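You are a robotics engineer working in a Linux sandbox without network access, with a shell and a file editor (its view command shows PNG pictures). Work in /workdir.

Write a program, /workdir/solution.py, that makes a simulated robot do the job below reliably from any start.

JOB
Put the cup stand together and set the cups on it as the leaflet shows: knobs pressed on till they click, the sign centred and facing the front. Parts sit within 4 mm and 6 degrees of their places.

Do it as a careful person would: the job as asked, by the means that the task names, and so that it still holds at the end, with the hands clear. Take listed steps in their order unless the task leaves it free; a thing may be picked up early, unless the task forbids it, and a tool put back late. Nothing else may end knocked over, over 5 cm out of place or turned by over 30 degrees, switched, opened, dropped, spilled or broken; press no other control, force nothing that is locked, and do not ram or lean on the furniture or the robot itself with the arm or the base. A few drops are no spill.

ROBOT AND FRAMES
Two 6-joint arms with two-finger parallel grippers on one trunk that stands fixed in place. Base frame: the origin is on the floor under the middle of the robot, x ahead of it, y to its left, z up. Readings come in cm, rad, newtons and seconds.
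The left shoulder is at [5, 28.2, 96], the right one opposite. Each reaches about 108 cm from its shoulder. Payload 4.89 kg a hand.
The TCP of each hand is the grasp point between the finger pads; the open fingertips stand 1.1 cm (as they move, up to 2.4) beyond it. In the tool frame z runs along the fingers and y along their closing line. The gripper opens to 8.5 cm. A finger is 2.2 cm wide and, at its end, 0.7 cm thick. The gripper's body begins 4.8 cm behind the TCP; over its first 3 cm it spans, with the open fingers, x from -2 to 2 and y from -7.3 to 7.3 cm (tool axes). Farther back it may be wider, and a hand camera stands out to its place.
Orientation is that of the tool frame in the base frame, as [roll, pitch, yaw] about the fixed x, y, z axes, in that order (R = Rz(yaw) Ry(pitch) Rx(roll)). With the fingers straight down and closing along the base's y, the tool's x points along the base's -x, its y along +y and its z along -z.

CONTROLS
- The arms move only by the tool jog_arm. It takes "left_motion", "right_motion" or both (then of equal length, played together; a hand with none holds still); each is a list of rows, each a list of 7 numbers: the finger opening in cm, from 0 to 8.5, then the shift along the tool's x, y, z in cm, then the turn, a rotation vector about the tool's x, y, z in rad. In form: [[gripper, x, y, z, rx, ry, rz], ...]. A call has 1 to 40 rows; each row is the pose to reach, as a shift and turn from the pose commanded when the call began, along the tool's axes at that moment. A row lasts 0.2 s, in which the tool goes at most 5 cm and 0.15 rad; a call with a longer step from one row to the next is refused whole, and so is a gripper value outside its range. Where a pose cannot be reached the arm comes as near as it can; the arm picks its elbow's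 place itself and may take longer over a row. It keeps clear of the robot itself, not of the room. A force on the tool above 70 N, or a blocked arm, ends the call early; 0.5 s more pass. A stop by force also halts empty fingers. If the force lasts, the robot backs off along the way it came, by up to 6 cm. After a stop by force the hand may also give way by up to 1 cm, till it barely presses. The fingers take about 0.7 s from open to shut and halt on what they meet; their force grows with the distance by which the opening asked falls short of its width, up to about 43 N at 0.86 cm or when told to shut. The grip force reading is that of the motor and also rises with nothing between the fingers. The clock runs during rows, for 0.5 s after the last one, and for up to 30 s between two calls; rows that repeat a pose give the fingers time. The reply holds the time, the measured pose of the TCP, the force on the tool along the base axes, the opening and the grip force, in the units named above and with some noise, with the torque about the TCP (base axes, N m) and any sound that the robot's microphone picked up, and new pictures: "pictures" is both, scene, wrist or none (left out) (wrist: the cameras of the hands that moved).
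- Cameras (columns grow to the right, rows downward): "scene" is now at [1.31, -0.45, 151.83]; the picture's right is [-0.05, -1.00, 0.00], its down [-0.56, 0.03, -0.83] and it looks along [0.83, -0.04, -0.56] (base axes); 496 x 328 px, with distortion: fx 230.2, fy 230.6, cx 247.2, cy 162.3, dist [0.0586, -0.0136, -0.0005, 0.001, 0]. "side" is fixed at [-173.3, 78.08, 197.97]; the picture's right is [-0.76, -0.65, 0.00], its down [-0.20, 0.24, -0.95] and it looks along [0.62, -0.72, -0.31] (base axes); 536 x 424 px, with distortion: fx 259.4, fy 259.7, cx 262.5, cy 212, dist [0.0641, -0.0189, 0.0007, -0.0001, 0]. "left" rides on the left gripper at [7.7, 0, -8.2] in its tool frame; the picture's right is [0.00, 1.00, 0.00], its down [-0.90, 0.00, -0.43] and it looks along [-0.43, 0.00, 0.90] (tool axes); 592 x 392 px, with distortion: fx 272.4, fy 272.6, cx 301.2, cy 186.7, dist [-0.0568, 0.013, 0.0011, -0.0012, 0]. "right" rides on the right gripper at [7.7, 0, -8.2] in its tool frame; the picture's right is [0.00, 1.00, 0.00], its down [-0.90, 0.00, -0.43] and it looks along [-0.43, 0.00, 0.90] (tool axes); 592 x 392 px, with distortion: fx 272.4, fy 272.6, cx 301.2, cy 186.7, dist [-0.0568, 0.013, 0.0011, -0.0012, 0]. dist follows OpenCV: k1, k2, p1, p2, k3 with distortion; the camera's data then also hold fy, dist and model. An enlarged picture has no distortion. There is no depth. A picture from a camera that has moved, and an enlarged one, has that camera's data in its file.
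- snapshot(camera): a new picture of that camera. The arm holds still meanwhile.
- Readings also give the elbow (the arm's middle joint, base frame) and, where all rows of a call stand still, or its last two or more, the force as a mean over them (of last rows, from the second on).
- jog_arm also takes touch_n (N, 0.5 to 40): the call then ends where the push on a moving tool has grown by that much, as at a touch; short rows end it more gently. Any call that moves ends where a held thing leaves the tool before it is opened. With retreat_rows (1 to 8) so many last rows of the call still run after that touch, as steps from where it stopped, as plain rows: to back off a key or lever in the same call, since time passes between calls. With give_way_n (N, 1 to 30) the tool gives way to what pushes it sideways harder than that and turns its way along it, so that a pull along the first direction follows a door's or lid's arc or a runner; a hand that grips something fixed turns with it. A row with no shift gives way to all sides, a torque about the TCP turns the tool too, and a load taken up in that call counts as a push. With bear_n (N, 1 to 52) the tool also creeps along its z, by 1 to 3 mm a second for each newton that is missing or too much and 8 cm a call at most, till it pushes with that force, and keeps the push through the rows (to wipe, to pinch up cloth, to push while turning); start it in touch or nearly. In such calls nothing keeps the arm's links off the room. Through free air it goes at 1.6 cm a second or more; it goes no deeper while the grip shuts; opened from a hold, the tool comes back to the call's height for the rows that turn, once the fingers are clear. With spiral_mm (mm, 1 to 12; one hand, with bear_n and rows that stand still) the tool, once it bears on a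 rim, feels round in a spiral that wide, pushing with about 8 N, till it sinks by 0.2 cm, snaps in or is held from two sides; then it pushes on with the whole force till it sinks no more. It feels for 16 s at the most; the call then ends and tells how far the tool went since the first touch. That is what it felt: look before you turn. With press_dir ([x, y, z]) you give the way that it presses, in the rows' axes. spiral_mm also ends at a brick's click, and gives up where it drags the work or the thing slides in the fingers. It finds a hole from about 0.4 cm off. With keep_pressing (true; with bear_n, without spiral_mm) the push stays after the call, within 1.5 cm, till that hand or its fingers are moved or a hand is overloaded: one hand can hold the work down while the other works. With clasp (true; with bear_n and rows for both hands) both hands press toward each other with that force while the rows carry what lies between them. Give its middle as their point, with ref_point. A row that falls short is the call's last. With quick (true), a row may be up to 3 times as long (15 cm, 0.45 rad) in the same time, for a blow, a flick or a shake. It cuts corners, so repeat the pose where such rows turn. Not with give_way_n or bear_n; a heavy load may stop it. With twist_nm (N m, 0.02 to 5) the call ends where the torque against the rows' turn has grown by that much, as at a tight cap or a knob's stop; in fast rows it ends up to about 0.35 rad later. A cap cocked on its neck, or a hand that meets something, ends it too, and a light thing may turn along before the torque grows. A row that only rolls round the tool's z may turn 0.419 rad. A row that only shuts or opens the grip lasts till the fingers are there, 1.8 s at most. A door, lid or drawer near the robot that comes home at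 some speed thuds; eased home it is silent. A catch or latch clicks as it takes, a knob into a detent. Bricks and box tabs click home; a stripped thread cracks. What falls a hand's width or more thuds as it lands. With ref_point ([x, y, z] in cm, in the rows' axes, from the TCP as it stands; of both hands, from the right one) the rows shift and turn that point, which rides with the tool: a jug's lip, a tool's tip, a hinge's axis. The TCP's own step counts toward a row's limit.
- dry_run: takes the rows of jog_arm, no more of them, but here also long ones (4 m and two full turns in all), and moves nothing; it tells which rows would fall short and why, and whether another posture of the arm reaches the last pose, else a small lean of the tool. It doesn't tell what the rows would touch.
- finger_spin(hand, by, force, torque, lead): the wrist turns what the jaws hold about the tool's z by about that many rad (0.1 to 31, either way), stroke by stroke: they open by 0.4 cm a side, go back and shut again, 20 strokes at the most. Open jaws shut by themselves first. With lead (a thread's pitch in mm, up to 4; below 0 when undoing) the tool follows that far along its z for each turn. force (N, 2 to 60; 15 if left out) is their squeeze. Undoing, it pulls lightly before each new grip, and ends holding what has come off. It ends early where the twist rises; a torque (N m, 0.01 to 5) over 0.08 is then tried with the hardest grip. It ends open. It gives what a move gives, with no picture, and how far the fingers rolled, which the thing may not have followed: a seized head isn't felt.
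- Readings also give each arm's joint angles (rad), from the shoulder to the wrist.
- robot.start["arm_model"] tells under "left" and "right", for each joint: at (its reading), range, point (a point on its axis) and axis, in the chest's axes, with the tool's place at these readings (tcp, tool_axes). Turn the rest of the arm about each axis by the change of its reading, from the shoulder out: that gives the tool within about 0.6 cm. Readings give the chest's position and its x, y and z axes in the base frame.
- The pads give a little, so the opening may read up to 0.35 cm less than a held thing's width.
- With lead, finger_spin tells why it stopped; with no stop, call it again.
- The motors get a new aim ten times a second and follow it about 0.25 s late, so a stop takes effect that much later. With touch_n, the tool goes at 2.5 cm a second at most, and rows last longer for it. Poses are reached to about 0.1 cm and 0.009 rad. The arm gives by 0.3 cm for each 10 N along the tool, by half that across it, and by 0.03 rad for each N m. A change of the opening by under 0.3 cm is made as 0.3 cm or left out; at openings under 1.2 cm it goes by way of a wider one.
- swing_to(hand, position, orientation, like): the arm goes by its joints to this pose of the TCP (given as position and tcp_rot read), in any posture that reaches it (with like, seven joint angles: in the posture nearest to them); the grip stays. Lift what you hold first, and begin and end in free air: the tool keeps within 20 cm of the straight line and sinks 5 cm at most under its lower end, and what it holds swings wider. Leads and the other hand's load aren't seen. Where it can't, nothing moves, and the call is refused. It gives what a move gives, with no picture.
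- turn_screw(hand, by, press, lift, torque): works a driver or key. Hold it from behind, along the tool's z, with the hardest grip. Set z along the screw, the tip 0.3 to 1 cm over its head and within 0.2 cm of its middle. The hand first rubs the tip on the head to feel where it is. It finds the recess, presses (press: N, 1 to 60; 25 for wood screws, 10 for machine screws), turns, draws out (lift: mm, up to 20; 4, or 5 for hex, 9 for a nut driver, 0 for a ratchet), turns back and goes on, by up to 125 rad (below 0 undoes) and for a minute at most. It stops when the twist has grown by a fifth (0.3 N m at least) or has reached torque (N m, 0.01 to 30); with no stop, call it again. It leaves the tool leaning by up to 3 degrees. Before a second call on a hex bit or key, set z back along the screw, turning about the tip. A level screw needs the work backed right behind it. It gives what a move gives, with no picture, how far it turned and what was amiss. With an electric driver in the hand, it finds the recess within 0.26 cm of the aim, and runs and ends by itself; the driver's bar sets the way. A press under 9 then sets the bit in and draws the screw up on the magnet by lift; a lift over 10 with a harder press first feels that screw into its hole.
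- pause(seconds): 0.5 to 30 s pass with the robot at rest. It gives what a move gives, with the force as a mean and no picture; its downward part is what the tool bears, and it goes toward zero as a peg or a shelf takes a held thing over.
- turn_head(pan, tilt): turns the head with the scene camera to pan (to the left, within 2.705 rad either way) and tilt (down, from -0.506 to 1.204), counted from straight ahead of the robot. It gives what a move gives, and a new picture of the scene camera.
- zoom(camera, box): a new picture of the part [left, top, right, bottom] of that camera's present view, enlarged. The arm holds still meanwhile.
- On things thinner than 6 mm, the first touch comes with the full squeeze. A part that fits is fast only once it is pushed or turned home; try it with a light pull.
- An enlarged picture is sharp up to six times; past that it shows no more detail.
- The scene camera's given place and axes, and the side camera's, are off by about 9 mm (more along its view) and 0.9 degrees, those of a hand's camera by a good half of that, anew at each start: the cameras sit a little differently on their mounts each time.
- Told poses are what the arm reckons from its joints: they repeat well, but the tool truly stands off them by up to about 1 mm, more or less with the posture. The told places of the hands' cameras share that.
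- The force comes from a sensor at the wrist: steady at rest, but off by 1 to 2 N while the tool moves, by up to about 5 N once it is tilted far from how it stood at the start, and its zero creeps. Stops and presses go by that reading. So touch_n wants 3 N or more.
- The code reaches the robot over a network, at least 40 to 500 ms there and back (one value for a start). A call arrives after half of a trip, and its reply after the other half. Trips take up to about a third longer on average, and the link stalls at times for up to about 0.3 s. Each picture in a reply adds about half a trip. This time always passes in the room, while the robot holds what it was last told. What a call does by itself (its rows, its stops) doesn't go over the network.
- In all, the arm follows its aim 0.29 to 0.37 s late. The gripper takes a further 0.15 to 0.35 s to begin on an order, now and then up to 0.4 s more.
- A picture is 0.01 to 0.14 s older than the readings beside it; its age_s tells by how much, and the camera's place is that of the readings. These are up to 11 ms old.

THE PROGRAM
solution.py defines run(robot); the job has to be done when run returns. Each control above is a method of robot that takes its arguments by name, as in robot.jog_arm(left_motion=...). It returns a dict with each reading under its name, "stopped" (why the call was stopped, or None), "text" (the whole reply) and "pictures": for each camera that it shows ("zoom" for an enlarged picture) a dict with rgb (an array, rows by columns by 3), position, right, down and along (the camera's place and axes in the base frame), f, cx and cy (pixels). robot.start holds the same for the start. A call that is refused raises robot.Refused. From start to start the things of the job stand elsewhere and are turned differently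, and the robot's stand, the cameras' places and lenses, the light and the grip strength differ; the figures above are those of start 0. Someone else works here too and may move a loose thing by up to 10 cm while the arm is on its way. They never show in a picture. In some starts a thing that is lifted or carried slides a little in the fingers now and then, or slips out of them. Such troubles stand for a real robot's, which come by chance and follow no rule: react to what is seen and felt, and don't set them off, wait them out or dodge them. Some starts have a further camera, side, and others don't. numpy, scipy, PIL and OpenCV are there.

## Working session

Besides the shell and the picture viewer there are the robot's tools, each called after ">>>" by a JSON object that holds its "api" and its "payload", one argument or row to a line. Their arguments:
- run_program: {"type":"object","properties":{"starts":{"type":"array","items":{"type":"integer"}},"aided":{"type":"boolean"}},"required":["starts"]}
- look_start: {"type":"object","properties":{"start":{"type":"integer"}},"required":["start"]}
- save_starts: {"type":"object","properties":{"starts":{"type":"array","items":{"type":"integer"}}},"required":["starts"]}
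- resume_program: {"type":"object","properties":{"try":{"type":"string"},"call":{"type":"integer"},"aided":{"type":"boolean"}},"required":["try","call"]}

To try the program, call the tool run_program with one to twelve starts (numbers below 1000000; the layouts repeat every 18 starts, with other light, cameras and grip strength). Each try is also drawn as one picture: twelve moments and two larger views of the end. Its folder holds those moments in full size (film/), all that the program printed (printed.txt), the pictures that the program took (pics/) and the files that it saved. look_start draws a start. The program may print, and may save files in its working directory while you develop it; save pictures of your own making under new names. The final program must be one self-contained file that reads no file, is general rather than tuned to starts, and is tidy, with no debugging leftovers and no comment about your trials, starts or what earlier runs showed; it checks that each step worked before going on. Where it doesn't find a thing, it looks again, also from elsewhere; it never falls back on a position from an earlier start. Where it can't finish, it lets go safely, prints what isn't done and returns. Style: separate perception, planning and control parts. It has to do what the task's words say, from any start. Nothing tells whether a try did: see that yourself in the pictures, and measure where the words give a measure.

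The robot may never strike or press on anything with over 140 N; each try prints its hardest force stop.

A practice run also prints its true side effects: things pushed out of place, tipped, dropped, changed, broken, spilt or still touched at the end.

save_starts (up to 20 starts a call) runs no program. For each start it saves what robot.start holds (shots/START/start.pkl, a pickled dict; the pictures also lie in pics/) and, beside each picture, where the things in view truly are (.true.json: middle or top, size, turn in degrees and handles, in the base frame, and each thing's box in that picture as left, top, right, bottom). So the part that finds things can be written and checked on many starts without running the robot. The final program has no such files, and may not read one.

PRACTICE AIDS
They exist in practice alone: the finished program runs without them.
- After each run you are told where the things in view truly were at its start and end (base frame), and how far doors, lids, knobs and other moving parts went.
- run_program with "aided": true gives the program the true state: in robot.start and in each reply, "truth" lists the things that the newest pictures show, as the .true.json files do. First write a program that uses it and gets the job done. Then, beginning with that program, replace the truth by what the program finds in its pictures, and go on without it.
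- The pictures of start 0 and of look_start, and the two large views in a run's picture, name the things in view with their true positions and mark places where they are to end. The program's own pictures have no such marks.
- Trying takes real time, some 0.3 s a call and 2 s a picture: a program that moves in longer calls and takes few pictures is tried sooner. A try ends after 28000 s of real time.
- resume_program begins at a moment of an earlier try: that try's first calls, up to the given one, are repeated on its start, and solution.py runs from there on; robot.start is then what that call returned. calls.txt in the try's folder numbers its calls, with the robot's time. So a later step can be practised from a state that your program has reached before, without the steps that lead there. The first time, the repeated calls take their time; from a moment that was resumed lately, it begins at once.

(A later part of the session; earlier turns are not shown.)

```bash
cd /workdir && ls . dev dev/src runs | head -100 && wc -l dev/src/*.py && cat dev/src/a_geometry.py dev/src/b_parts.py
```

```text
.:
dev
pics
runs
shots
solution.py
start0

dev:
cal0.py
collect.py
exp1.py
exp_head.py
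fit0.py
lib0.py
meas.py
meas2.py
meas3.py
off.py
scenes.pkl
sheet.py
src
t_cal.py
t_col.py
t_search.py
util.py

dev/src:
a_geometry.py
b_parts.py
c_picture.py
d1_fit.py
d2_search.py
d3_scene.py
e_arm.py
f1_grips.py
g_control.py

runs:
002_start0
003_start0
004_start10
004_start14
004_start5
005_start14
006_start0
007_start0
008_start0
009_start0
010_start100
010_start101
010_start102
010_start103
010_start104
010_start105
010_start106
010_start107
010_start108
  295 dev/src/a_geometry.py
  149 dev/src/b_parts.py
   60 dev/src/c_picture.py
  112 dev/src/d1_fit.py
  184 dev/src/d2_search.py
  102 dev/src/d3_scene.py
  120 dev/src/e_arm.py
  107 dev/src/f1_grips.py
   58 dev/src/g_control.py
 1187 total
"""Puts the cup stand together and sets the cups on it.

Lengths are in cm, angles in rad, forces in N.  A pose is a 4 x 4 matrix.
The file has five parts: geometry, perception, planning, control and the job.
"""
import functools
import itertools
import math
from dataclasses import dataclass, field

import cv2
import numpy as np
from scipy.spatial.transform import Rotation

# =============================================================================
# GEOMETRY
# =============================================================================

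UP = np.array([0.0, 0.0, 1.0])


def pose(position=(0, 0, 0), rotation=None):
    matrix = np.eye(4)
    matrix[:3, 3] = position
    if rotation is not None:
        matrix[:3, :3] = rotation
    return matrix


def turn(vector):
    """The rotation matrix of a rotation vector."""
    return cv2.Rodrigues(np.asarray(vector, float))[0]


def turn_vector(rotation):
    return Rotation.from_matrix(rotation).as_rotvec()


def twist(vector):
    """The pose of a shift and a rotation vector."""
    return pose(vector[:3], turn(vector[3:6]))


def shift(x=0.0, y=0.0, z=0.0):
    return pose((x, y, z))


def upright(x, y, z, yaw=0.0):
    return pose((x, y, z), turn((0, 0, yaw)))


def inverse(matrix):
    return pose(-matrix[:3, :3].T @ matrix[:3, 3], matrix[:3, :3].T)


def apply(matrix, points):
    return np.asarray(points, float) @ matrix[:3, :3].T + matrix[:3, 3]


def yaw_of(matrix):
    return math.atan2(matrix[1, 0], matrix[0, 0])


def lean_of(matrix):
    return math.acos(min(1.0, matrix[2, 2]))


def wrap(angle, period=2 * math.pi):
    return (angle + period / 2) % period - period / 2


def norm(vector):
    return float(np.linalg.norm(vector))


def unit(vectors):
    vectors = np.asarray(vectors, float)
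    return vectors / np.maximum(np.linalg.norm(vectors, axis=-1, keepdims=True), 1e-9)


def apart(a, b):
    """The distance between two poses, seen from above."""
    return norm(a[:2, 3] - b[:2, 3])


@dataclass
class Solid:
    """A union of boxes: the poses of their middles and their half sizes."""
    poses: np.ndarray
    halves: np.ndarray

    @staticmethod
    def of(*spans):
        """From the x, y and z ranges of each box."""
        spans = np.array(spans, float).reshape(-1, 3, 2)
        poses = np.tile(np.eye(4), (len(spans), 1, 1))
        poses[:, :3, 3] = spans.mean(2)
        return Solid(poses, np.abs(spans[..., 1] - spans[..., 0]) / 2)

    @staticmethod
    def round(radius, low, high):
        """An eight-sided stand-in for an upright cylinder."""
        bar = Solid.of(((-radius, radius), (-0.414 * radius, 0.414 * radius), (low, high)))
        return Solid.union(bar.moved(upright(0, 0, 0, k * math.pi / 4)) for k in range(4))

    @staticmethod
    def union(solids):
        solids = [Solid.of(), *solids]
        return Solid(np.concatenate([s.poses for s in solids]), np.concatenate([s.halves for s in solids]))

    def __add__(self, other):
        return Solid.union((self, other))

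    def moved(self, matrix):
        return Solid(matrix @ self.poses, self.halves)

    def grown(self, margin):
        return Solid(self.poses, self.halves + margin)

    def corners(self):
        signs = np.array(list(itertools.product((-1, 1), repeat=3)))
        arms = np.einsum("nij,nkj->nki", self.poses[:, :3, :3], signs * self.halves[:, None])
        return (arms + self.poses[:, None, :3, 3]).reshape(-1, 3)

    def contains(self, points):
        local = (points - self.poses[:, None, :3, 3]) @ self.poses[:, :3, :3]
        return (np.abs(local) <= self.halves[:, None]).all(-1).any(0)

    def hides(self, eye, points):
        """For each point, whether a box lies between it and the eye."""
        start = np.einsum("ni,nij->nj", eye - self.poses[:, :3, 3], self.poses[:, :3, :3])[:, None]
        ray = (points - eye) @ self.poses[:, :3, :3]
        ray = np.where(np.abs(ray) < 1e-9, 1e-9, ray)
        a, b = (-self.halves[:, None] - start) / ray, (self.halves[:, None] - start) / ray
        enter, leave = np.minimum(a, b).max(-1), np.maximum(a, b).min(-1)
        return ((enter < leave) & (enter < 1) & (leave > 0)).any(0)

    def gap(self, other, enough=5.0):
        """The clearance from another solid, below zero where they overlap."""
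        def extent(solid):
            return np.einsum("nij,nj->ni", np.abs(solid.poses[:, :3, :3]), solid.halves)

        offset = other.poses[None, :, :3, 3] - self.poses[:, None, :3, 3]
        i, j = np.nonzero((np.abs(offset) - extent(self)[:, None] - extent(other)[None]).max(-1) < enough)
        if not len(i):
            return enough
        a, b = self.poses[i, :3, :3], other.poses[j, :3, :3]
        a_rows, b_rows = a.transpose(0, 2, 1), b.transpose(0, 2, 1)
        axes = unit(np.hstack([a_rows, b_rows, np.cross(a_rows[:, :, None], b_rows[:, None]).reshape(-1, 9, 3)]))
        split = (np.abs(axes @ offset[i, j, :, None]) - np.abs(axes @ a) @ self.halves[i, :, None]
                 - np.abs(axes @ b) @ other.halves[j, :, None])[..., 0]
        split[np.linalg.norm(axes, axis=2) < 0.5] = -np.inf
        return min(enough, float(split.max(1).min()))


# An edge sample is one row: its middle, half of its extent, the normals of the
# two faces that meet there, a vector to its outer side, the tone of that side
# (1 lighter, -1 darker, 0 either) and its weight.
MID, EXTENT, FACE_A, FACE_B, OUTWARD = (slice(k, k + 3) for k in range(0, 15, 3))
TONE, WEIGHT = 15, 16


def edge(a, b, face_a, face_b, outward=None, tone=0, weight=1.0, step=0.8):
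    a, b = np.array(a, float), np.array(b, float)
    length = norm(b - a)
    count = max(1, round(length / step))
    trim = min(0.12 / length, 0.2)
    rows = np.zeros((count, 17))
    rows[:, MID] = a + (trim + (np.arange(count)[:, None] + 0.5) / count * (1 - 2 * trim)) * (b - a)
    rows[:, EXTENT] = (b - a) * (1 - 2 * trim) / count * 0.45
    rows[:, FACE_A], rows[:, FACE_B] = face_a, face_b
    rows[:, OUTWARD] = unit(np.add(face_a, face_b) if outward is None else outward)
    rows[:, TONE], rows[:, WEIGHT] = tone, weight
    return rows


def prism_edges(outline, axis, low, high, tone=0, step=0.8, bevel=0.0):
    """Edges of an anticlockwise outline that is drawn out along a coordinate axis."""
    def lift(point, height):
        return np.roll([height, *point], axis)

    rows = []
    outline = np.array(outline, float)
    ways = unit(np.roll(outline, -1, 0) - outline)
    faces = [lift((way[1], -way[0]), 0) for way in ways]
    for k, (a, b) in enumerate(zip(outline, np.roll(outline, -1, 0))):
        for height, sign in ((low, -1), (high, 1)):
            rows.append(edge(lift(a, height), lift(b, height), faces[k], lift((0, 0), sign), None, tone, 1, step))
        if ways[k - 1, 0] * ways[k, 1] > ways[k - 1, 1] * ways[k, 0]:
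            rows.append(edge(lift(a, low), lift(a, high), faces[k - 1], faces[k], None, tone, 1, step))
    rows = np.vstack(rows)
    rows[:, MID] -= bevel * rows[:, OUTWARD]
    return rows


def box_edges(x, y, z, **options):
    return prism_edges([(x[0], y[0]), (x[1], y[0]), (x[1], y[1]), (x[0], y[1])], 2, *z, **options)


def hollow_edges(x, y, z, weight=1.0, step=0.8):
    """The rim of a dark rectangular hollow in an upward face."""
    corners = np.array([(x[0], y[0], z), (x[1], y[0], z), (x[1], y[1], z), (x[0], y[1], z)], float)
    return np.vstack([edge(a, b, UP, UP, np.cross(b - a, UP), 1, weight, step)
                      for a, b in zip(corners, np.roll(corners, -1, 0))])


def ring_edges(centre, radius, wall=0, cap=1, tone=0, weight=1.0, count=20):
    """A level circle: on a flat face, or where a cap meets a wall that faces outward."""
    angles = (np.arange(count) + 0.5) * 2 * math.pi / count
    out = np.stack([np.cos(angles), np.sin(angles), 0 * angles], 1)
    rows = np.zeros((count, 17))
    rows[:, MID] = np.array(centre) + radius * out
    rows[:, EXTENT] = np.cross(UP, out) * radius * 2 / count
    rows[:, FACE_A] = cap * UP
    rows[:, FACE_B] = out if wall else cap * UP
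    rows[:, OUTWARD], rows[:, TONE], rows[:, WEIGHT] = out, tone, weight
    return rows


def lathe_edges(centre, profile, eye, tone=0, weight=1.0, count=24):
    """The outline, seen from the eye, of a convex body turned from (radius, height) pairs."""
    angles = np.arange(48) * 2 * math.pi / 48
    circle = np.stack([np.cos(angles), np.sin(angles), 0 * angles], 1)
    points = np.vstack([np.array(centre) + radius * circle + height * UP for radius, height in profile])
    along = unit(points.mean(0) - eye)
    across = unit(np.cross(along, (0.3, 0.5, 0.1)))
    frame = np.array([across, np.cross(along, across), along])
    seen = (points - eye) @ frame.T
    flat = seen[:, :2] / seen[:, 2:] * 1000
    order = cv2.convexHull(flat.astype(np.float32), returnPoints=False)[:, 0]
    order = np.append(order, order[0])
    way = np.append(0, np.cumsum(np.linalg.norm(np.diff(flat[order], axis=0), axis=1)))

    def at(offset):
        marks = (np.arange(count) + 0.5 + offset) / count * way[-1]
        return np.stack([np.interp(marks, way, points[order, k]) for k in range(3)], 1)

    rows = np.zeros((count, 17))
    rows[:, MID], rows[:, EXTENT] = at(0), (at(0.3) - at(-0.3)) / 2
    rows[:, FACE_A] = rows[:, FACE_B] = -along
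    outward = unit(np.cross(rows[:, EXTENT], rows[:, MID] - eye))
    rows[:, OUTWARD] = outward * np.sign((outward * (rows[:, MID] - points.mean(0))).sum(1))[:, None]
    rows[:, TONE], rows[:, WEIGHT] = tone, weight
    return rows


def moved_edges(rows, matrix):
    rows = rows.copy()
    rows[:, :TONE] = (rows[:, :TONE].reshape(-1, 3) @ matrix[:3, :3].T).reshape(-1, TONE)
    rows[:, MID] += matrix[:3, 3]
    return rows


@dataclass(eq=False)
class Shape:
    """A part's form in its own frame, whose origin is the middle of its underside."""
    name: str
    solid: Solid
    edges: np.ndarray = field(default_factory=lambda: np.zeros((0, 17)))
    lathes: list = field(default_factory=list)
    screen: Solid = None
    symmetry: int = 1

    def __post_init__(self):
        self.screen = self.screen or self.solid.grown(-0.06)
        self.corners = self.solid.corners()

    def outline(self, place, eye):
        """The edge samples that show from the eye while the part is at that place."""
        eye = apply(inverse(place), eye)
        rows = np.vstack([self.edges] + [lathe_edges(c, profile, eye, *rest) for c, profile, *rest in self.lathes])
        sight = unit(eye - rows[:, MID])
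        a, b = (rows[:, FACE_A] * sight).sum(1), (rows[:, FACE_B] * sight).sum(1)
        crease = (a > 0) & (b > 0) & ((rows[:, FACE_A] * rows[:, FACE_B]).sum(1) < 0.9)
        keep = (np.maximum(a, b) > 0) & ~(crease & (np.minimum(a, b) < 0.25))
        rows[crease, TONE] = 0
        rows[crease, WEIGHT] *= 0.3
        return moved_edges(rows[keep & ~self.screen.hides(eye, rows[:, MID])], place)


@dataclass(eq=False)
class Thing:
    shape: Shape
    pose: np.ndarray
    colour: str = ""

    @property
    def name(self):
        return f"{self.colour} {self.shape.name}".strip()

    def solid(self):
        return self.shape.solid.moved(self.pose)

    def corners(self):
        return apply(self.pose, self.shape.corners)


# ---- The kit.  In every part's frame, y points to the back of the stand. ----

STEPS = ((-6.0, 3.0), (0.0, 6.5), (6.0, 10.0))
PEG_RADIUS, PEG_HEIGHT = 0.4, 2.2
SLOT_DEPTH = 2.5


def make_base():
    size = ((-13.5, 13.5), (-11.75, 11.75), (0, 2))
    edges = [box_edges(*size, bevel=0.01)]
    for x in (-10, 10):
        edges.append(hollow_edges((x - 0.82, x + 0.82), (-10.52, 7.52), 2))
        edges.append(hollow_edges((x - 0.82, x + 0.82), (8.88, 10.52), 2, step=0.5))
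    return Shape("base", Solid.of(size), np.vstack(edges))


def make_side():
    outline = [(-9, 0), (9, 0)] + [(y + end, top) for y, top in STEPS[::-1] for end in (3, -3)]
    edges = prism_edges(outline, 0, -0.8, 0.8, bevel=0.02)
    body = Solid.of(*[((-0.8, 0.8), (y - 3, 9), (0, top)) for y, top in STEPS])
    pegs = Solid.of(*[((-0.4, 0.4), (y - 0.4, y + 0.4), (top, top + PEG_HEIGHT)) for y, top in STEPS])
    profile = [(PEG_RADIUS, 0), (PEG_RADIUS, PEG_HEIGHT - 0.1), (PEG_RADIUS - 0.1, PEG_HEIGHT)]
    lathes = [((0, y, top), profile, -1, 1.0, 14) for y, top in STEPS]
    return Shape("side", body + pegs, edges[edges[:, 2] > 1.1], lathes, body.grown(-0.06) + pegs.grown(-0.14))


def make_shelf():
    size = ((-13, 13), (-2.8, 2.8), (0, 1.2))
    edges = [box_edges(*size, tone=-1, bevel=0.02)]
    for sign in (-1, 1):
        edges.append(ring_edges((10 * sign, 0, 1.2), 0.43, tone=1, count=10))
        edges.append(ring_edges((4 * sign, 0, 1.2), 1.625, weight=0.6))
    return Shape("shelf", Solid.of(size), np.vstack(edges), symmetry=2)


def make_knob():
    profile = [(0.89, 0), (0.89, 1.6), (0.86, 1.75), (0.77, 1.88), (0.65, 1.97), (0.5, 2.0)]
    return Shape("knob", Solid.round(0.9, 0, 2), lathes=[((0, 0, 0), profile, 1)],
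                 screen=Solid.round(0.7, 0.05, 1.8), symmetry=24)


def make_post():
    outline = [(-0.8, 0), (0.8, 0), (0.8, 19), (0.28, 19), (0.28, 19 - SLOT_DEPTH),
               (-0.28, 19 - SLOT_DEPTH), (-0.28, 19), (-0.8, 19)]
    across = (-0.8, 0.8)
    solid = Solid.of((across, across, (0, 19 - SLOT_DEPTH)), (across, (-0.8, -0.28), (0, 19)),
                     (across, (0.28, 0.8), (0, 19)))
    return Shape("post", solid, prism_edges(outline, 0, *across, bevel=0.03, step=0.7), symmetry=2)


def make_sign():
    size = ((-12.5, 12.5), (-0.25, 0.25), (0, 5.5))
    return Shape("sign", Solid.of(size), box_edges(*size, bevel=0.01))


def make_cup():
    profile = [(1.44, 0), (2.07, 1.1), (2.5, 2.95), (2.48, 3.1), (2.35, 3.2)]
    return Shape("cup", Solid.round(2.5, 0, 3.2), ring_edges((0, 0, 3.08), 2.15, weight=0.5),
                 [((0, 0, 0), profile, 0, 1.0, 36)], Solid.round(1.75, 1.0, 2.6), symmetry=24)


def make_block(name, size):
    return Shape(name, Solid.of(size), box_edges(*size))


BASE, SIDE, SHELF, KNOB, POST, SIGN, CUP = (
    make_base(), make_side(), make_shelf(), make_knob(), make_post(), make_sign(), make_cup())
RACK = make_block("rack", ((-5.2, 5.2), (-16, 10), (0, 2.5)))
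HOLDER = make_block("sign holder", ((-13.5, 13.5), (-1.8, 1.8), (0, 1.8)))
LEAFLET_FOOT = make_block("leaflet", ((-21.5, 21.5), (-2, 2), (0, 0.4)))
LEAFLET = Shape("leaflet", Solid.of(((-21, 21), (0, 4), (0, 30))).moved(pose((0, -2, 0), turn((-0.4, 0, 0)))))

# What comes packed in the rack and in the holder, and where.
PACKED = {
    RACK: [(SIDE, shift(x, 0, 1.5)) for x in (-2.8, 2.8)] + [(POST, shift(x, -13, 0.5)) for x in (-2.8, 2.8)],
    HOLDER: [(SIGN, shift(0, 0, 0.6))],
}


@dataclass(eq=False)
class Seat:
    """Where the leaflet puts a part, in the frame of the base, and how deep it goes in."""
    shape: Shape
    pose: np.ndarray
    depth: float
    colour: str = ""
    part: Thing = None

    @property
    def name(self):
        return f"{self.colour} {self.shape.name}".strip()


def leaflet_steps():
    """The steps of the leaflet, each a list of seats."""
    shelves = [shift(0, y - 1.5, 1.2 + top) for y, top in STEPS]
    steps = [
        [Seat(SIDE, shift(x, -1.5, 1.2), 0.8) for x in (-10, 10)],
        [Seat(SHELF, shelf, PEG_HEIGHT) for shelf in shelves],
        [Seat(KNOB, shelf @ shift(x, 0, 1.2), 1.0) for shelf in shelves[::-1] for x in (-10, 10)],
        [Seat(POST, shift(x, 9.7, 0.5), 1.5) for x in (-10, 10)],
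        [Seat(SIGN, shift(0, 9.7, 19.5 - SLOT_DEPTH), SLOT_DEPTH)],
    ]
    for colour, shelf in zip(("red", "white", "green"), shelves[::-1]):
        steps.append([Seat(CUP, shelf @ shift(x, 0, 0.9), 0.3, colour) for x in (-4, 4)])
    return steps


# ---- The robot ----

SHOULDERS = {"left": np.array([6.0, 42.0, 96.0]), "right": np.array([6.0, -42.0, 96.0])}
UPPER_ARM, FOREARM, WRIST_OFFSET, WRIST_LINK, HAND_LENGTH = 42.5, 39.2, 13.4, 10.0, 24.2
ROLL_LIMIT = 2.95
WIDE = 8.5
FINGERS_DOWN = np.diag([-1.0, 1.0, -1.0])
CAMERA = pose((7.68, 0, -8.13), np.array([[0, -0.9032, -0.4293], [1, 0, 0], [0, -0.4293, 0.9032]]))


def fingertip(opening):
    """How far the fingers reach beyond the TCP."""
    return math.sqrt(5.7 ** 2 - (opening / 2 - 0.63) ** 2) - 3.3


def fingers(opening):
    half, tip = opening / 2, fingertip(opening)
    knuckle = max(half + 3.3, 5.2)
    spans = [((-2, 2), (-3.8, 3.8), (-8, -4.8))]
    for sign in (-1, 1):
        spans += [((-1.1, 1.1), (sign * half, sign * (half + 0.75)), (tip - 0.7, tip)),
                  ((-1.1, 1.1), (sign * half, sign * (half + 1.3)), (tip - 4, tip - 0.7)),
                  ((-1.4, 1.4), (sign * half, sign * (1.1 * half + 2.9)), (tip - 5.8, tip - 3.9)),
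                  ((-2, 2), (sign * min(half, 3), sign * knuckle), (tip - 8, tip - 5.8)),
                  ((-2, 2), (sign * min(half, 3), sign * 7), (-8.5, tip - 8))]
    return Solid.of(*spans)


HAND_BODY = Solid.of(((-3.8, 3.8), (-3.8, 3.8), (-24, -8)), ((-5.6, -3.3), (-2, 2), (-12.5, -8.2)),
                     ((6.5, 10.1), (-1.9, 1.9), (-11.4, -7.6)), ((3.7, 7), (-0.6, 0.6), (-13, -10)))


def gripper(opening):
    return fingers(opening) + HAND_BODY


def hand_pose(position, yaw=0.0, tilt=0.0):
    """Fingers down, then swung by the tilt away from the camera's side, then turned by the yaw."""
    return pose(position, turn((0, 0, yaw)) @ FINGERS_DOWN @ turn((0, -tilt, 0)))
```

```bash
cd /workdir && cat dev/src/c_picture.py dev/src/d1_fit.py dev/src/d2_search.py
```

```text
# =============================================================================
# PERCEPTION
# =============================================================================


class Picture:
    """A picture, with the hand whose camera took it and the fingers that hide a part of it."""

    def __init__(self, data, hand, screen):
        self.data, self.hand, self.screen = data, hand, screen
        self.rgb = np.asarray(data["rgb"], np.float32)
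        self.size = np.array(self.rgb.shape[1::-1])
        u, _, v = np.linalg.svd(np.array([data["right"], data["down"], data["along"]]).T)
        self.told = pose(data["position"], u @ v)
        self.smooth = cv2.GaussianBlur(self.rgb, (0, 0), 0.7) * (100 / max(self.rgb.mean(), 40))

    @property
    def pose(self):
        return self.told @ self.hand.mount

    def pixels(self, points, camera=None):
        return project(self.data, self.pose if camera is None else camera, points)

    def shows(self, points):
        pixels = self.pixels(points)
        inside = (pixels > 1).all(1) & (pixels < self.size - 2).all(1)
        return inside & ~self.screen.hides(self.pose[:3, 3], points)

    def mask(self, solid):
        """The pixels that a solid in front of the camera covers."""
        mask = np.zeros(self.rgb.shape[:2], np.uint8)
        for corners in solid.corners().reshape(-1, 8, 3):
            if ((corners - self.pose[:3, 3]) @ self.pose[:3, 2]).min() > 0:
                cv2.fillConvexPoly(mask, cv2.convexHull(np.round(self.pixels(corners)).astype(np.int32)), 1)
        return mask > 0


def project(lens, camera, points):
    local = (points - camera[:3, 3]) @ camera[:3, :3]
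    x, y = np.clip(local[:, :2] / np.maximum(local[:, 2:], 0.01), -2, 2).T
    if "dist" in lens:
        k1, k2, p1, p2, _ = lens["dist"]
        r2 = x * x + y * y
        gain = 1 + k1 * r2 + k2 * r2 * r2
        x, y = x * gain + 2 * p1 * x * y + p2 * (r2 + 2 * x * x), y * gain + p1 * (r2 + 2 * y * y) + 2 * p2 * x * y
    return np.stack([lens["f"] * x + lens["cx"], lens.get("fy", lens["f"]) * y + lens["cy"]], 1)


def zoom_box(lens, camera, points, margin=14):
    """The part of the view that holds the points, or None if that is about all of it."""
    size = np.array(lens["rgb"].shape[1::-1])
    pixels = np.clip(project(lens, camera, points), 0, size)
    low, high = pixels.min(0) - margin, pixels.max(0) + margin
    share = max(*(high - low) / size, 0.2)
    if share > 0.85:
        return None
    corner = np.clip((low + high - share * size) / 2, 0, size - share * size)
    return [int(v) for v in (*corner, *(corner + share * size))]


# ---- Measuring: a part's edges are laid over the edges in the pictures ----

ON_TABLE = (2, 2, 0, 0, 0, 0.3)
FREE = (1, 1, 1, 0.2, 0.2, 0.2)
FAINTEST_EDGE = 2.0


@dataclass
class Fit:
    """How the things had to move, what share of their edges was found, and how many there were to see."""
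    motion: np.ndarray
    support: float
    seen: float
    mount: np.ndarray

    @property
    def good(self):
        return self.support > 0.55 and self.seen >= 6


class Profiles:
    """The edges that a picture has near each edge sample, along a line across it."""

    def __init__(self, picture, camera, rows, slack):
        pixels = picture.pixels(rows[:, MID], camera)
        scale = picture.data["f"] / np.linalg.norm(rows[:, MID] - camera[:3, 3], axis=1)
        along = picture.pixels(rows[:, MID] + rows[:, EXTENT], camera) - pixels
        keep = (pixels > 4).all(1) & (pixels < picture.size - 5).all(1) & (np.linalg.norm(along, axis=1) > 0.3)
        self.picture, self.rows, self.pixels, self.scale = picture, rows[keep], pixels[keep], scale[keep]
        if not keep.any():
            return
        along = along[keep]
        self.normals = unit(along[:, ::-1] * (1, -1))
        outward = picture.pixels(self.rows[:, MID] + 0.05 * self.rows[:, OUTWARD], camera) - self.pixels
        self.normals *= np.where((self.normals * outward).sum(1) < 0, -1, 1)[:, None]
        reach = math.ceil(np.clip(slack * np.median(self.scale), 4, 60))
        offsets = np.arange(-reach - 1.5, reach + 1.6, 0.5)
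        grid = (self.pixels[:, None, None] + offsets[:, None, None] * self.normals[:, None, None]
                + np.linspace(-1, 1, 7)[:, None] * along[:, None, None]).astype(np.float32)
        colours = cv2.remap(picture.smooth, grid.reshape(len(grid), -1, 2), None, cv2.INTER_CUBIC,
                            borderMode=cv2.BORDER_REPLICATE).reshape(len(grid), len(offsets), 7, 3).mean(2)
        change = (colours[:, 4:] - colours[:, :-4]) / 2
        strength = np.linalg.norm(change, axis=2) * (self.rows[:, TONE, None] * change.sum(2) >= 0)
        before, here, after = strength[:, :-2], strength[:, 1:-1], strength[:, 2:]
        self.strength = here * ((here > before) & (here >= after) & (here > FAINTEST_EDGE))
        self.offsets = offsets[3:-3] + 0.25 * (before - after) / np.minimum(before - 2 * here + after, -1e-6)

    def nearest(self, expected, width):
        """For each sample, the offset of the strongest edge near the expected one, and the trust in it."""
        score = np.sqrt(self.strength) * np.exp(-0.5 * ((self.offsets - expected[:, None]) / width[:, None]) ** 2)
        pick = np.arange(len(score)), score.argmax(1)
        return self.offsets[pick], np.minimum(self.strength[pick] / 6, 1) * (score[pick] > 0.05)


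def fit(things, pictures, spread, slack, others=(), pivot=None, mount_spread=(0,) * 6):
    """Moves the things as one body until their edges lie on those in the pictures.

    The spread tells how far they may be off along and about the pivot's axes, the slack how far to search.
    With a mount spread, the place of the camera on the hand is fitted as well.
    """
    pivot = things[0].pose if pivot is None else pivot
    spread = np.array([*spread, *mount_spread], float)
    free = np.nonzero(spread)[0]
    values = np.zeros(12)

    def motion(values):
        return pivot @ twist(values) @ inverse(pivot)

    def across(profiles, values, since):
        points = apply(motion(values) @ inverse(motion(since)), profiles.rows[:, MID])
        pixels = profiles.picture.pixels(points, profiles.picture.pose @ twist(values[6:]))
        return ((pixels - profiles.pixels) * profiles.normals).sum(1)

    for reach in (slack, slack / 2, slack / 4, 0.1, 0.1):
        moved = [Thing(thing.shape, motion(values) @ thing.pose) for thing in things]
        views = []
        for picture in pictures:
            camera = picture.pose @ twist(values[6:])
            rows = visible_edges(moved, others, picture, camera[:3, 3])
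            views += [Profiles(picture, camera, rows, 1.3 * reach)] if len(rows) else []
        views = [view for view in views if len(view.rows)]
        if not views:
            return Fit(np.eye(4), 0.0, 0.0, np.eye(4))
        slopes = [np.array([across(view, values + 1e-4 * np.eye(12)[k], values) / 1e-4 for k in free])
                  .reshape(len(free), len(view.rows)).T for view in views]
        weight = np.concatenate([view.rows[:, WEIGHT] for view in views])
        scale = np.concatenate([view.scale for view in views])
        slope, step = np.vstack(slopes), np.zeros(len(free))
        for share in (0.7, 0.55, 0.45, 0.35, 0.3):
            found, trust = np.hstack([view.nearest(rows @ step, np.maximum(share * reach * view.scale, 1.5))
                                      for view, rows in zip(views, slopes)])
            width = np.maximum(share * reach * scale * 0.7, 0.6)
            pull = weight * trust / (width ** 2 + (found - slope @ step) ** 2) / 4
            step = np.linalg.solve(slope.T @ (slope * pull[:, None]) + np.diag(spread[free] ** -2.0),
                                   slope.T @ (pull * found) - values[free] / spread[free] ** 2)
        values[free] += step
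    close = np.abs(found - slope @ step) < np.maximum(0.06 * scale, 1.2)
    support = (weight * close * np.minimum(1.5 * trust, 1)).sum() / weight.sum()
    return Fit(motion(values), float(support), float(weight.sum()), twist(values[6:]))


def visible_edges(things, others, picture, eye):
    """The edge samples of the things that neither another thing nor a finger hides."""
    visible = []
    for thing in things:
        rows = thing.shape.outline(thing.pose, eye)
        screens = [picture.screen] + [t.shape.screen.moved(t.pose) for t in things if t is not thing]
        screens += [t.solid().grown(0.05) for t in others]
        visible.append(rows[~Solid.union(screens).hides(eye, rows[:, MID])])
    return np.vstack(visible)


# ---- Finding: a part's sections are swept over maps of what the pictures show at each height ----

# Brightness, red over green and green over blue, as logarithms and compared with the table: means and spreads.
MATERIALS = {
    "table": ((-0.05, 0.0, 0.0), (0.3, 0.022, 0.035)),
    "dark wood": ((-0.65, 0.17, 0.08), (0.35, 0.05, 0.06)),
    "mid wood": ((-0.8, 0.2, 0.28), (0.4, 0.06, 0.08)),
    "light wood": ((0.1, 0.035, 0.13), (0.4, 0.035, 0.035)),
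    "cream": ((0.5, -0.035, -0.05), (0.16, 0.04, 0.03)),
    "black": ((-0.8, -0.07, -0.15), (0.35, 0.05, 0.06)),
    "white": ((0.25, -0.13, -0.19), (0.4, 0.04, 0.06)),
    "green": ((-0.9, -0.33, 0.1), (0.45, 0.09, 0.12)),
    "red": ((-1.1, 1.1, -0.18), (0.6, 0.4, 0.15)),
}
MADE_OF = {BASE: ["dark wood"], POST: ["dark wood"], SIDE: ["mid wood"], KNOB: ["black"], SIGN: ["cream", "white"],
           SHELF: ["light wood"], RACK: ["light wood", "mid wood"], HOLDER: ["light wood", "cream"],
           LEAFLET_FOOT: ["white", "cream"]}
CELL = 0.4
GRID = np.stack(np.meshgrid(np.arange(48, 132, CELL), np.arange(-76, 70, CELL), indexing="ij"), -1)
IN_REACH = (np.abs(GRID[..., 0] - 86) < 20) & (np.abs(GRID[..., 1]) < 45)


def tints(picture):
    red, green, blue = np.moveaxis(np.log(cv2.GaussianBlur(picture.rgb, (0, 0), 0.8) + 4), -1, 0)
    return np.dstack([(red + green + blue) / 3, red - green, green - blue])


def from_above(picture, image, height, hidden=None):
    """The image as it lies on a level plane, and where the picture shows that plane."""
    points = np.column_stack([GRID.reshape(-1, 2), np.full(GRID[..., 0].size, height)])
    pixels = picture.pixels(points).reshape(GRID.shape).astype(np.float32)
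    shown = ~(picture.mask(picture.screen) if hidden is None else hidden)
    return (cv2.remap(image, pixels, None, cv2.INTER_LINEAR),
            cv2.remap(shown.astype(np.uint8), pixels, None, cv2.INTER_NEAREST) > 0)


def table_height(pictures):
    """About the table's height: the pictures agree best on the plane of the flat parts that lie on it."""
    greys = [tints(picture)[..., 0] for picture in pictures]

    def agreement(height):
        details = []
        for picture, grey in zip(pictures, greys):
            flat, shown = from_above(picture, grey, height)
            detail = cv2.GaussianBlur(flat, (0, 0), 1.5) - cv2.GaussianBlur(flat, (0, 0), 6)
            details.append(np.clip(detail, -0.1, 0.1) * (shown & IN_REACH))
        return sum((a * b).sum() for a, b in itertools.combinations(details, 2))

    rough = max(np.arange(56, 96, 2.0), key=agreement)
    return float(max(rough + np.arange(-1.5, 1.6, 0.5), key=agreement)) - 1.5


def table_tint(pictures, height):
    """The commonest tint within reach."""
    flats = [from_above(picture, tints(picture), height) for picture in pictures]
    samples = np.vstack([flat[shown & IN_REACH] for flat, shown in flats])
    tint = np.median(samples, 0)
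    for _ in range(20):
        tint = np.average(samples, 0, np.exp(-0.5 * (((samples - tint) / (0.3, 0.03, 0.03)) ** 2).sum(1)))
    return tint


def materials(picture):
    """For each material, how likely each pixel shows it."""
    tint = tints(picture) - picture.hand.table_tint
    odds = {name: (1 + (((tint - mean) / spread) ** 2).sum(2) / 8) ** -5.5 / np.prod(spread) ** 0.5
            for name, (mean, spread) in MATERIALS.items()}
    total = sum(odds.values()) + 1e-3
    return {name: (chance / total).astype(np.float32) for name, chance in odds.items()}


def made_of(thing):
    return (thing.colour,) if thing.colour else tuple(MADE_OF[thing.shape])


class Survey:
    """A set of pictures of the table, in which things are looked for."""

    def __init__(self, pictures, height):
        self.pictures, self.height = pictures, height
        self.chances = [materials(picture) for picture in pictures]
        self.look_past([])

    def look_past(self, known):
        """From now on, what these things cover in the pictures counts as not seen."""
        screen = Solid.union(thing.shape.screen.moved(thing.pose).grown(0.15) for thing in known)
        self.hidden = [picture.mask(picture.screen + screen) for picture in self.pictures]
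        self.known, self.columns = list(known), {}

    def column(self, names, low, high):
        """How well the pictures agree with these materials standing on each cell between two levels."""
        if (names, low, high) not in self.columns:
            total = count = 0
            for picture, chance, hidden in zip(self.pictures, self.chances, self.hidden):
                image = sum(chance[name] for name in names)
                flats, shown = zip(*(from_above(picture, image, self.height + z, hidden) for z in {low, high}))
                weight = np.mean(shown, 0, np.float32)
                total, count = total + np.where(shown, flats, 1).min(0) * weight, count + weight
            self.columns[names, low, high] = total / np.maximum(count, 1)
        return self.columns[names, low, high]

    def table_outline(self):
        top = (self.column(("table", "light wood", "mid wood", "cream"), 0, 0) > 0.5).astype(np.uint8)
        top = cv2.morphologyEx(top, cv2.MORPH_CLOSE, np.ones((3, 3)))
        top = cv2.morphologyEx(top, cv2.MORPH_OPEN, np.ones((5, 5)))
        patches = cv2.findContours(top, cv2.RETR_EXTERNAL, cv2.CHAIN_APPROX_SIMPLE)[0]
        cells = max(patches, key=cv2.contourArea)[:, 0]
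        return cv2.convexHull(GRID[cells[:, 1], cells[:, 0]].astype(np.float32))[:, 0]

    def candidates(self, group, allowed, count):
        """The likeliest places, as scores and poses, of a group of things that rests at the origin."""
        radius = max(np.linalg.norm(thing.corners()[:, :2], axis=1).max() for thing in group)
        kernels = footprint_kernels(group, radius)
        best, best_yaw = np.full(GRID.shape[:2], -1.0, np.float32), np.zeros(GRID.shape[:2])
        is_round = group[0].shape.symmetry > 2 and lean_of(group[0].pose) < 0.1
        for yaw in [0.0] if is_round else np.arange(0, 2 * math.pi, np.clip(1 / radius, 0.07, 0.4)):
            score = 0
            for key, kernel in kernels.items():
                middle = (len(kernel) - 1) / 2
                spin = cv2.getRotationMatrix2D((middle, middle), math.degrees(yaw), 1)
                score += cv2.filter2D(self.column(*key), -1, cv2.warpAffine(kernel, spin, kernel.shape)) / len(kernels)
            best_yaw[score > best] = yaw
            best = np.maximum(best, score)
        best[~allowed] = -1
        found = []
        for _ in range(count):
            cell = np.unravel_index(best.argmax(), best.shape)
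            found.append((float(best[cell]), upright(*GRID[cell], self.height, best_yaw[cell])))
            best[covered(group[0].solid().grown(1.0).moved(found[-1][1]))] = -1
        return found

    def find(self, group, allowed, count=1):
        """Up to so many sightings of the group, the best first, each as its merit and its things."""
        sightings = []
        for score, place in self.candidates(group, allowed, count + 2):
            if score > 0.12:
                things = [Thing(thing.shape, place @ thing.pose, thing.colour) for thing in group]
                match = fit(things, self.pictures, ON_TABLE, 1.0, self.known)
                for thing in things:
                    thing.pose = match.motion @ thing.pose
                sightings += [(score * match.support, things)] if match.support > 0.45 else []
        return sorted(sightings, key=lambda sighting: -sighting[0])[:count]


def covered(solid, cells=GRID):
    """The cells over which a solid stands."""
    mask = np.zeros(cells.shape[:2], np.uint8)
    for corners in solid.corners().reshape(-1, 8, 3):
        outline = np.round((corners[:, 1::-1] - cells[0, 0, ::-1]) / CELL * 16).astype(np.int32)
        cv2.fillConvexPoly(mask, cv2.convexHull(outline), 1, shift=4)
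    return mask > 0


def footprint_kernels(group, radius):
    """For each material and pair of levels, a filter that likes it under the things and dislikes it around them."""
    span = np.arange(-math.ceil(radius / CELL) - 4, math.ceil(radius / CELL) + 5) * CELL
    cells = np.stack(np.meshgrid(span, span, indexing="ij"), -1)
    footprints = {}
    for thing in group:
        solid = thing.solid()
        for k in np.nonzero(8 * solid.halves.prod(1) > 2)[0]:
            box = Solid(solid.poses[k:k + 1], solid.halves[k:k + 1])
            low, high = np.sort(box.corners()[:, 2])[[0, -1]]
            key = made_of(thing), round(0.7 * low + 0.3 * high, 1), round(high - 0.2, 1)
            footprints[key] = footprints.get(key, False) | covered(box.grown(-0.15), cells)
    kernels = {}
    for key, inside in footprints.items():
        wider = cv2.dilate(inside.astype(np.uint8), cv2.getStructuringElement(cv2.MORPH_ELLIPSE, (7, 7)))
        around = (wider > 0) & ~inside
        kernels[key] = (inside / inside.sum() - 0.7 * around / around.sum()).astype(np.float32)
    return kernels


def face_shows(picture, thing, points, names):
    """How much of these materials the picture shows at the thing's points; None if it shows too few of them."""
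    points = apply(thing.pose, points)
    points = points[picture.shows(points) & ~thing.shape.screen.moved(thing.pose).hides(picture.pose[:3, 3], points)]
    if len(points) < 10:
        return None
    column, row = np.round(picture.pixels(points)).astype(int).T
    chance = materials(picture)
    return float(sum(chance[name][row, column] for name in names).mean())
```

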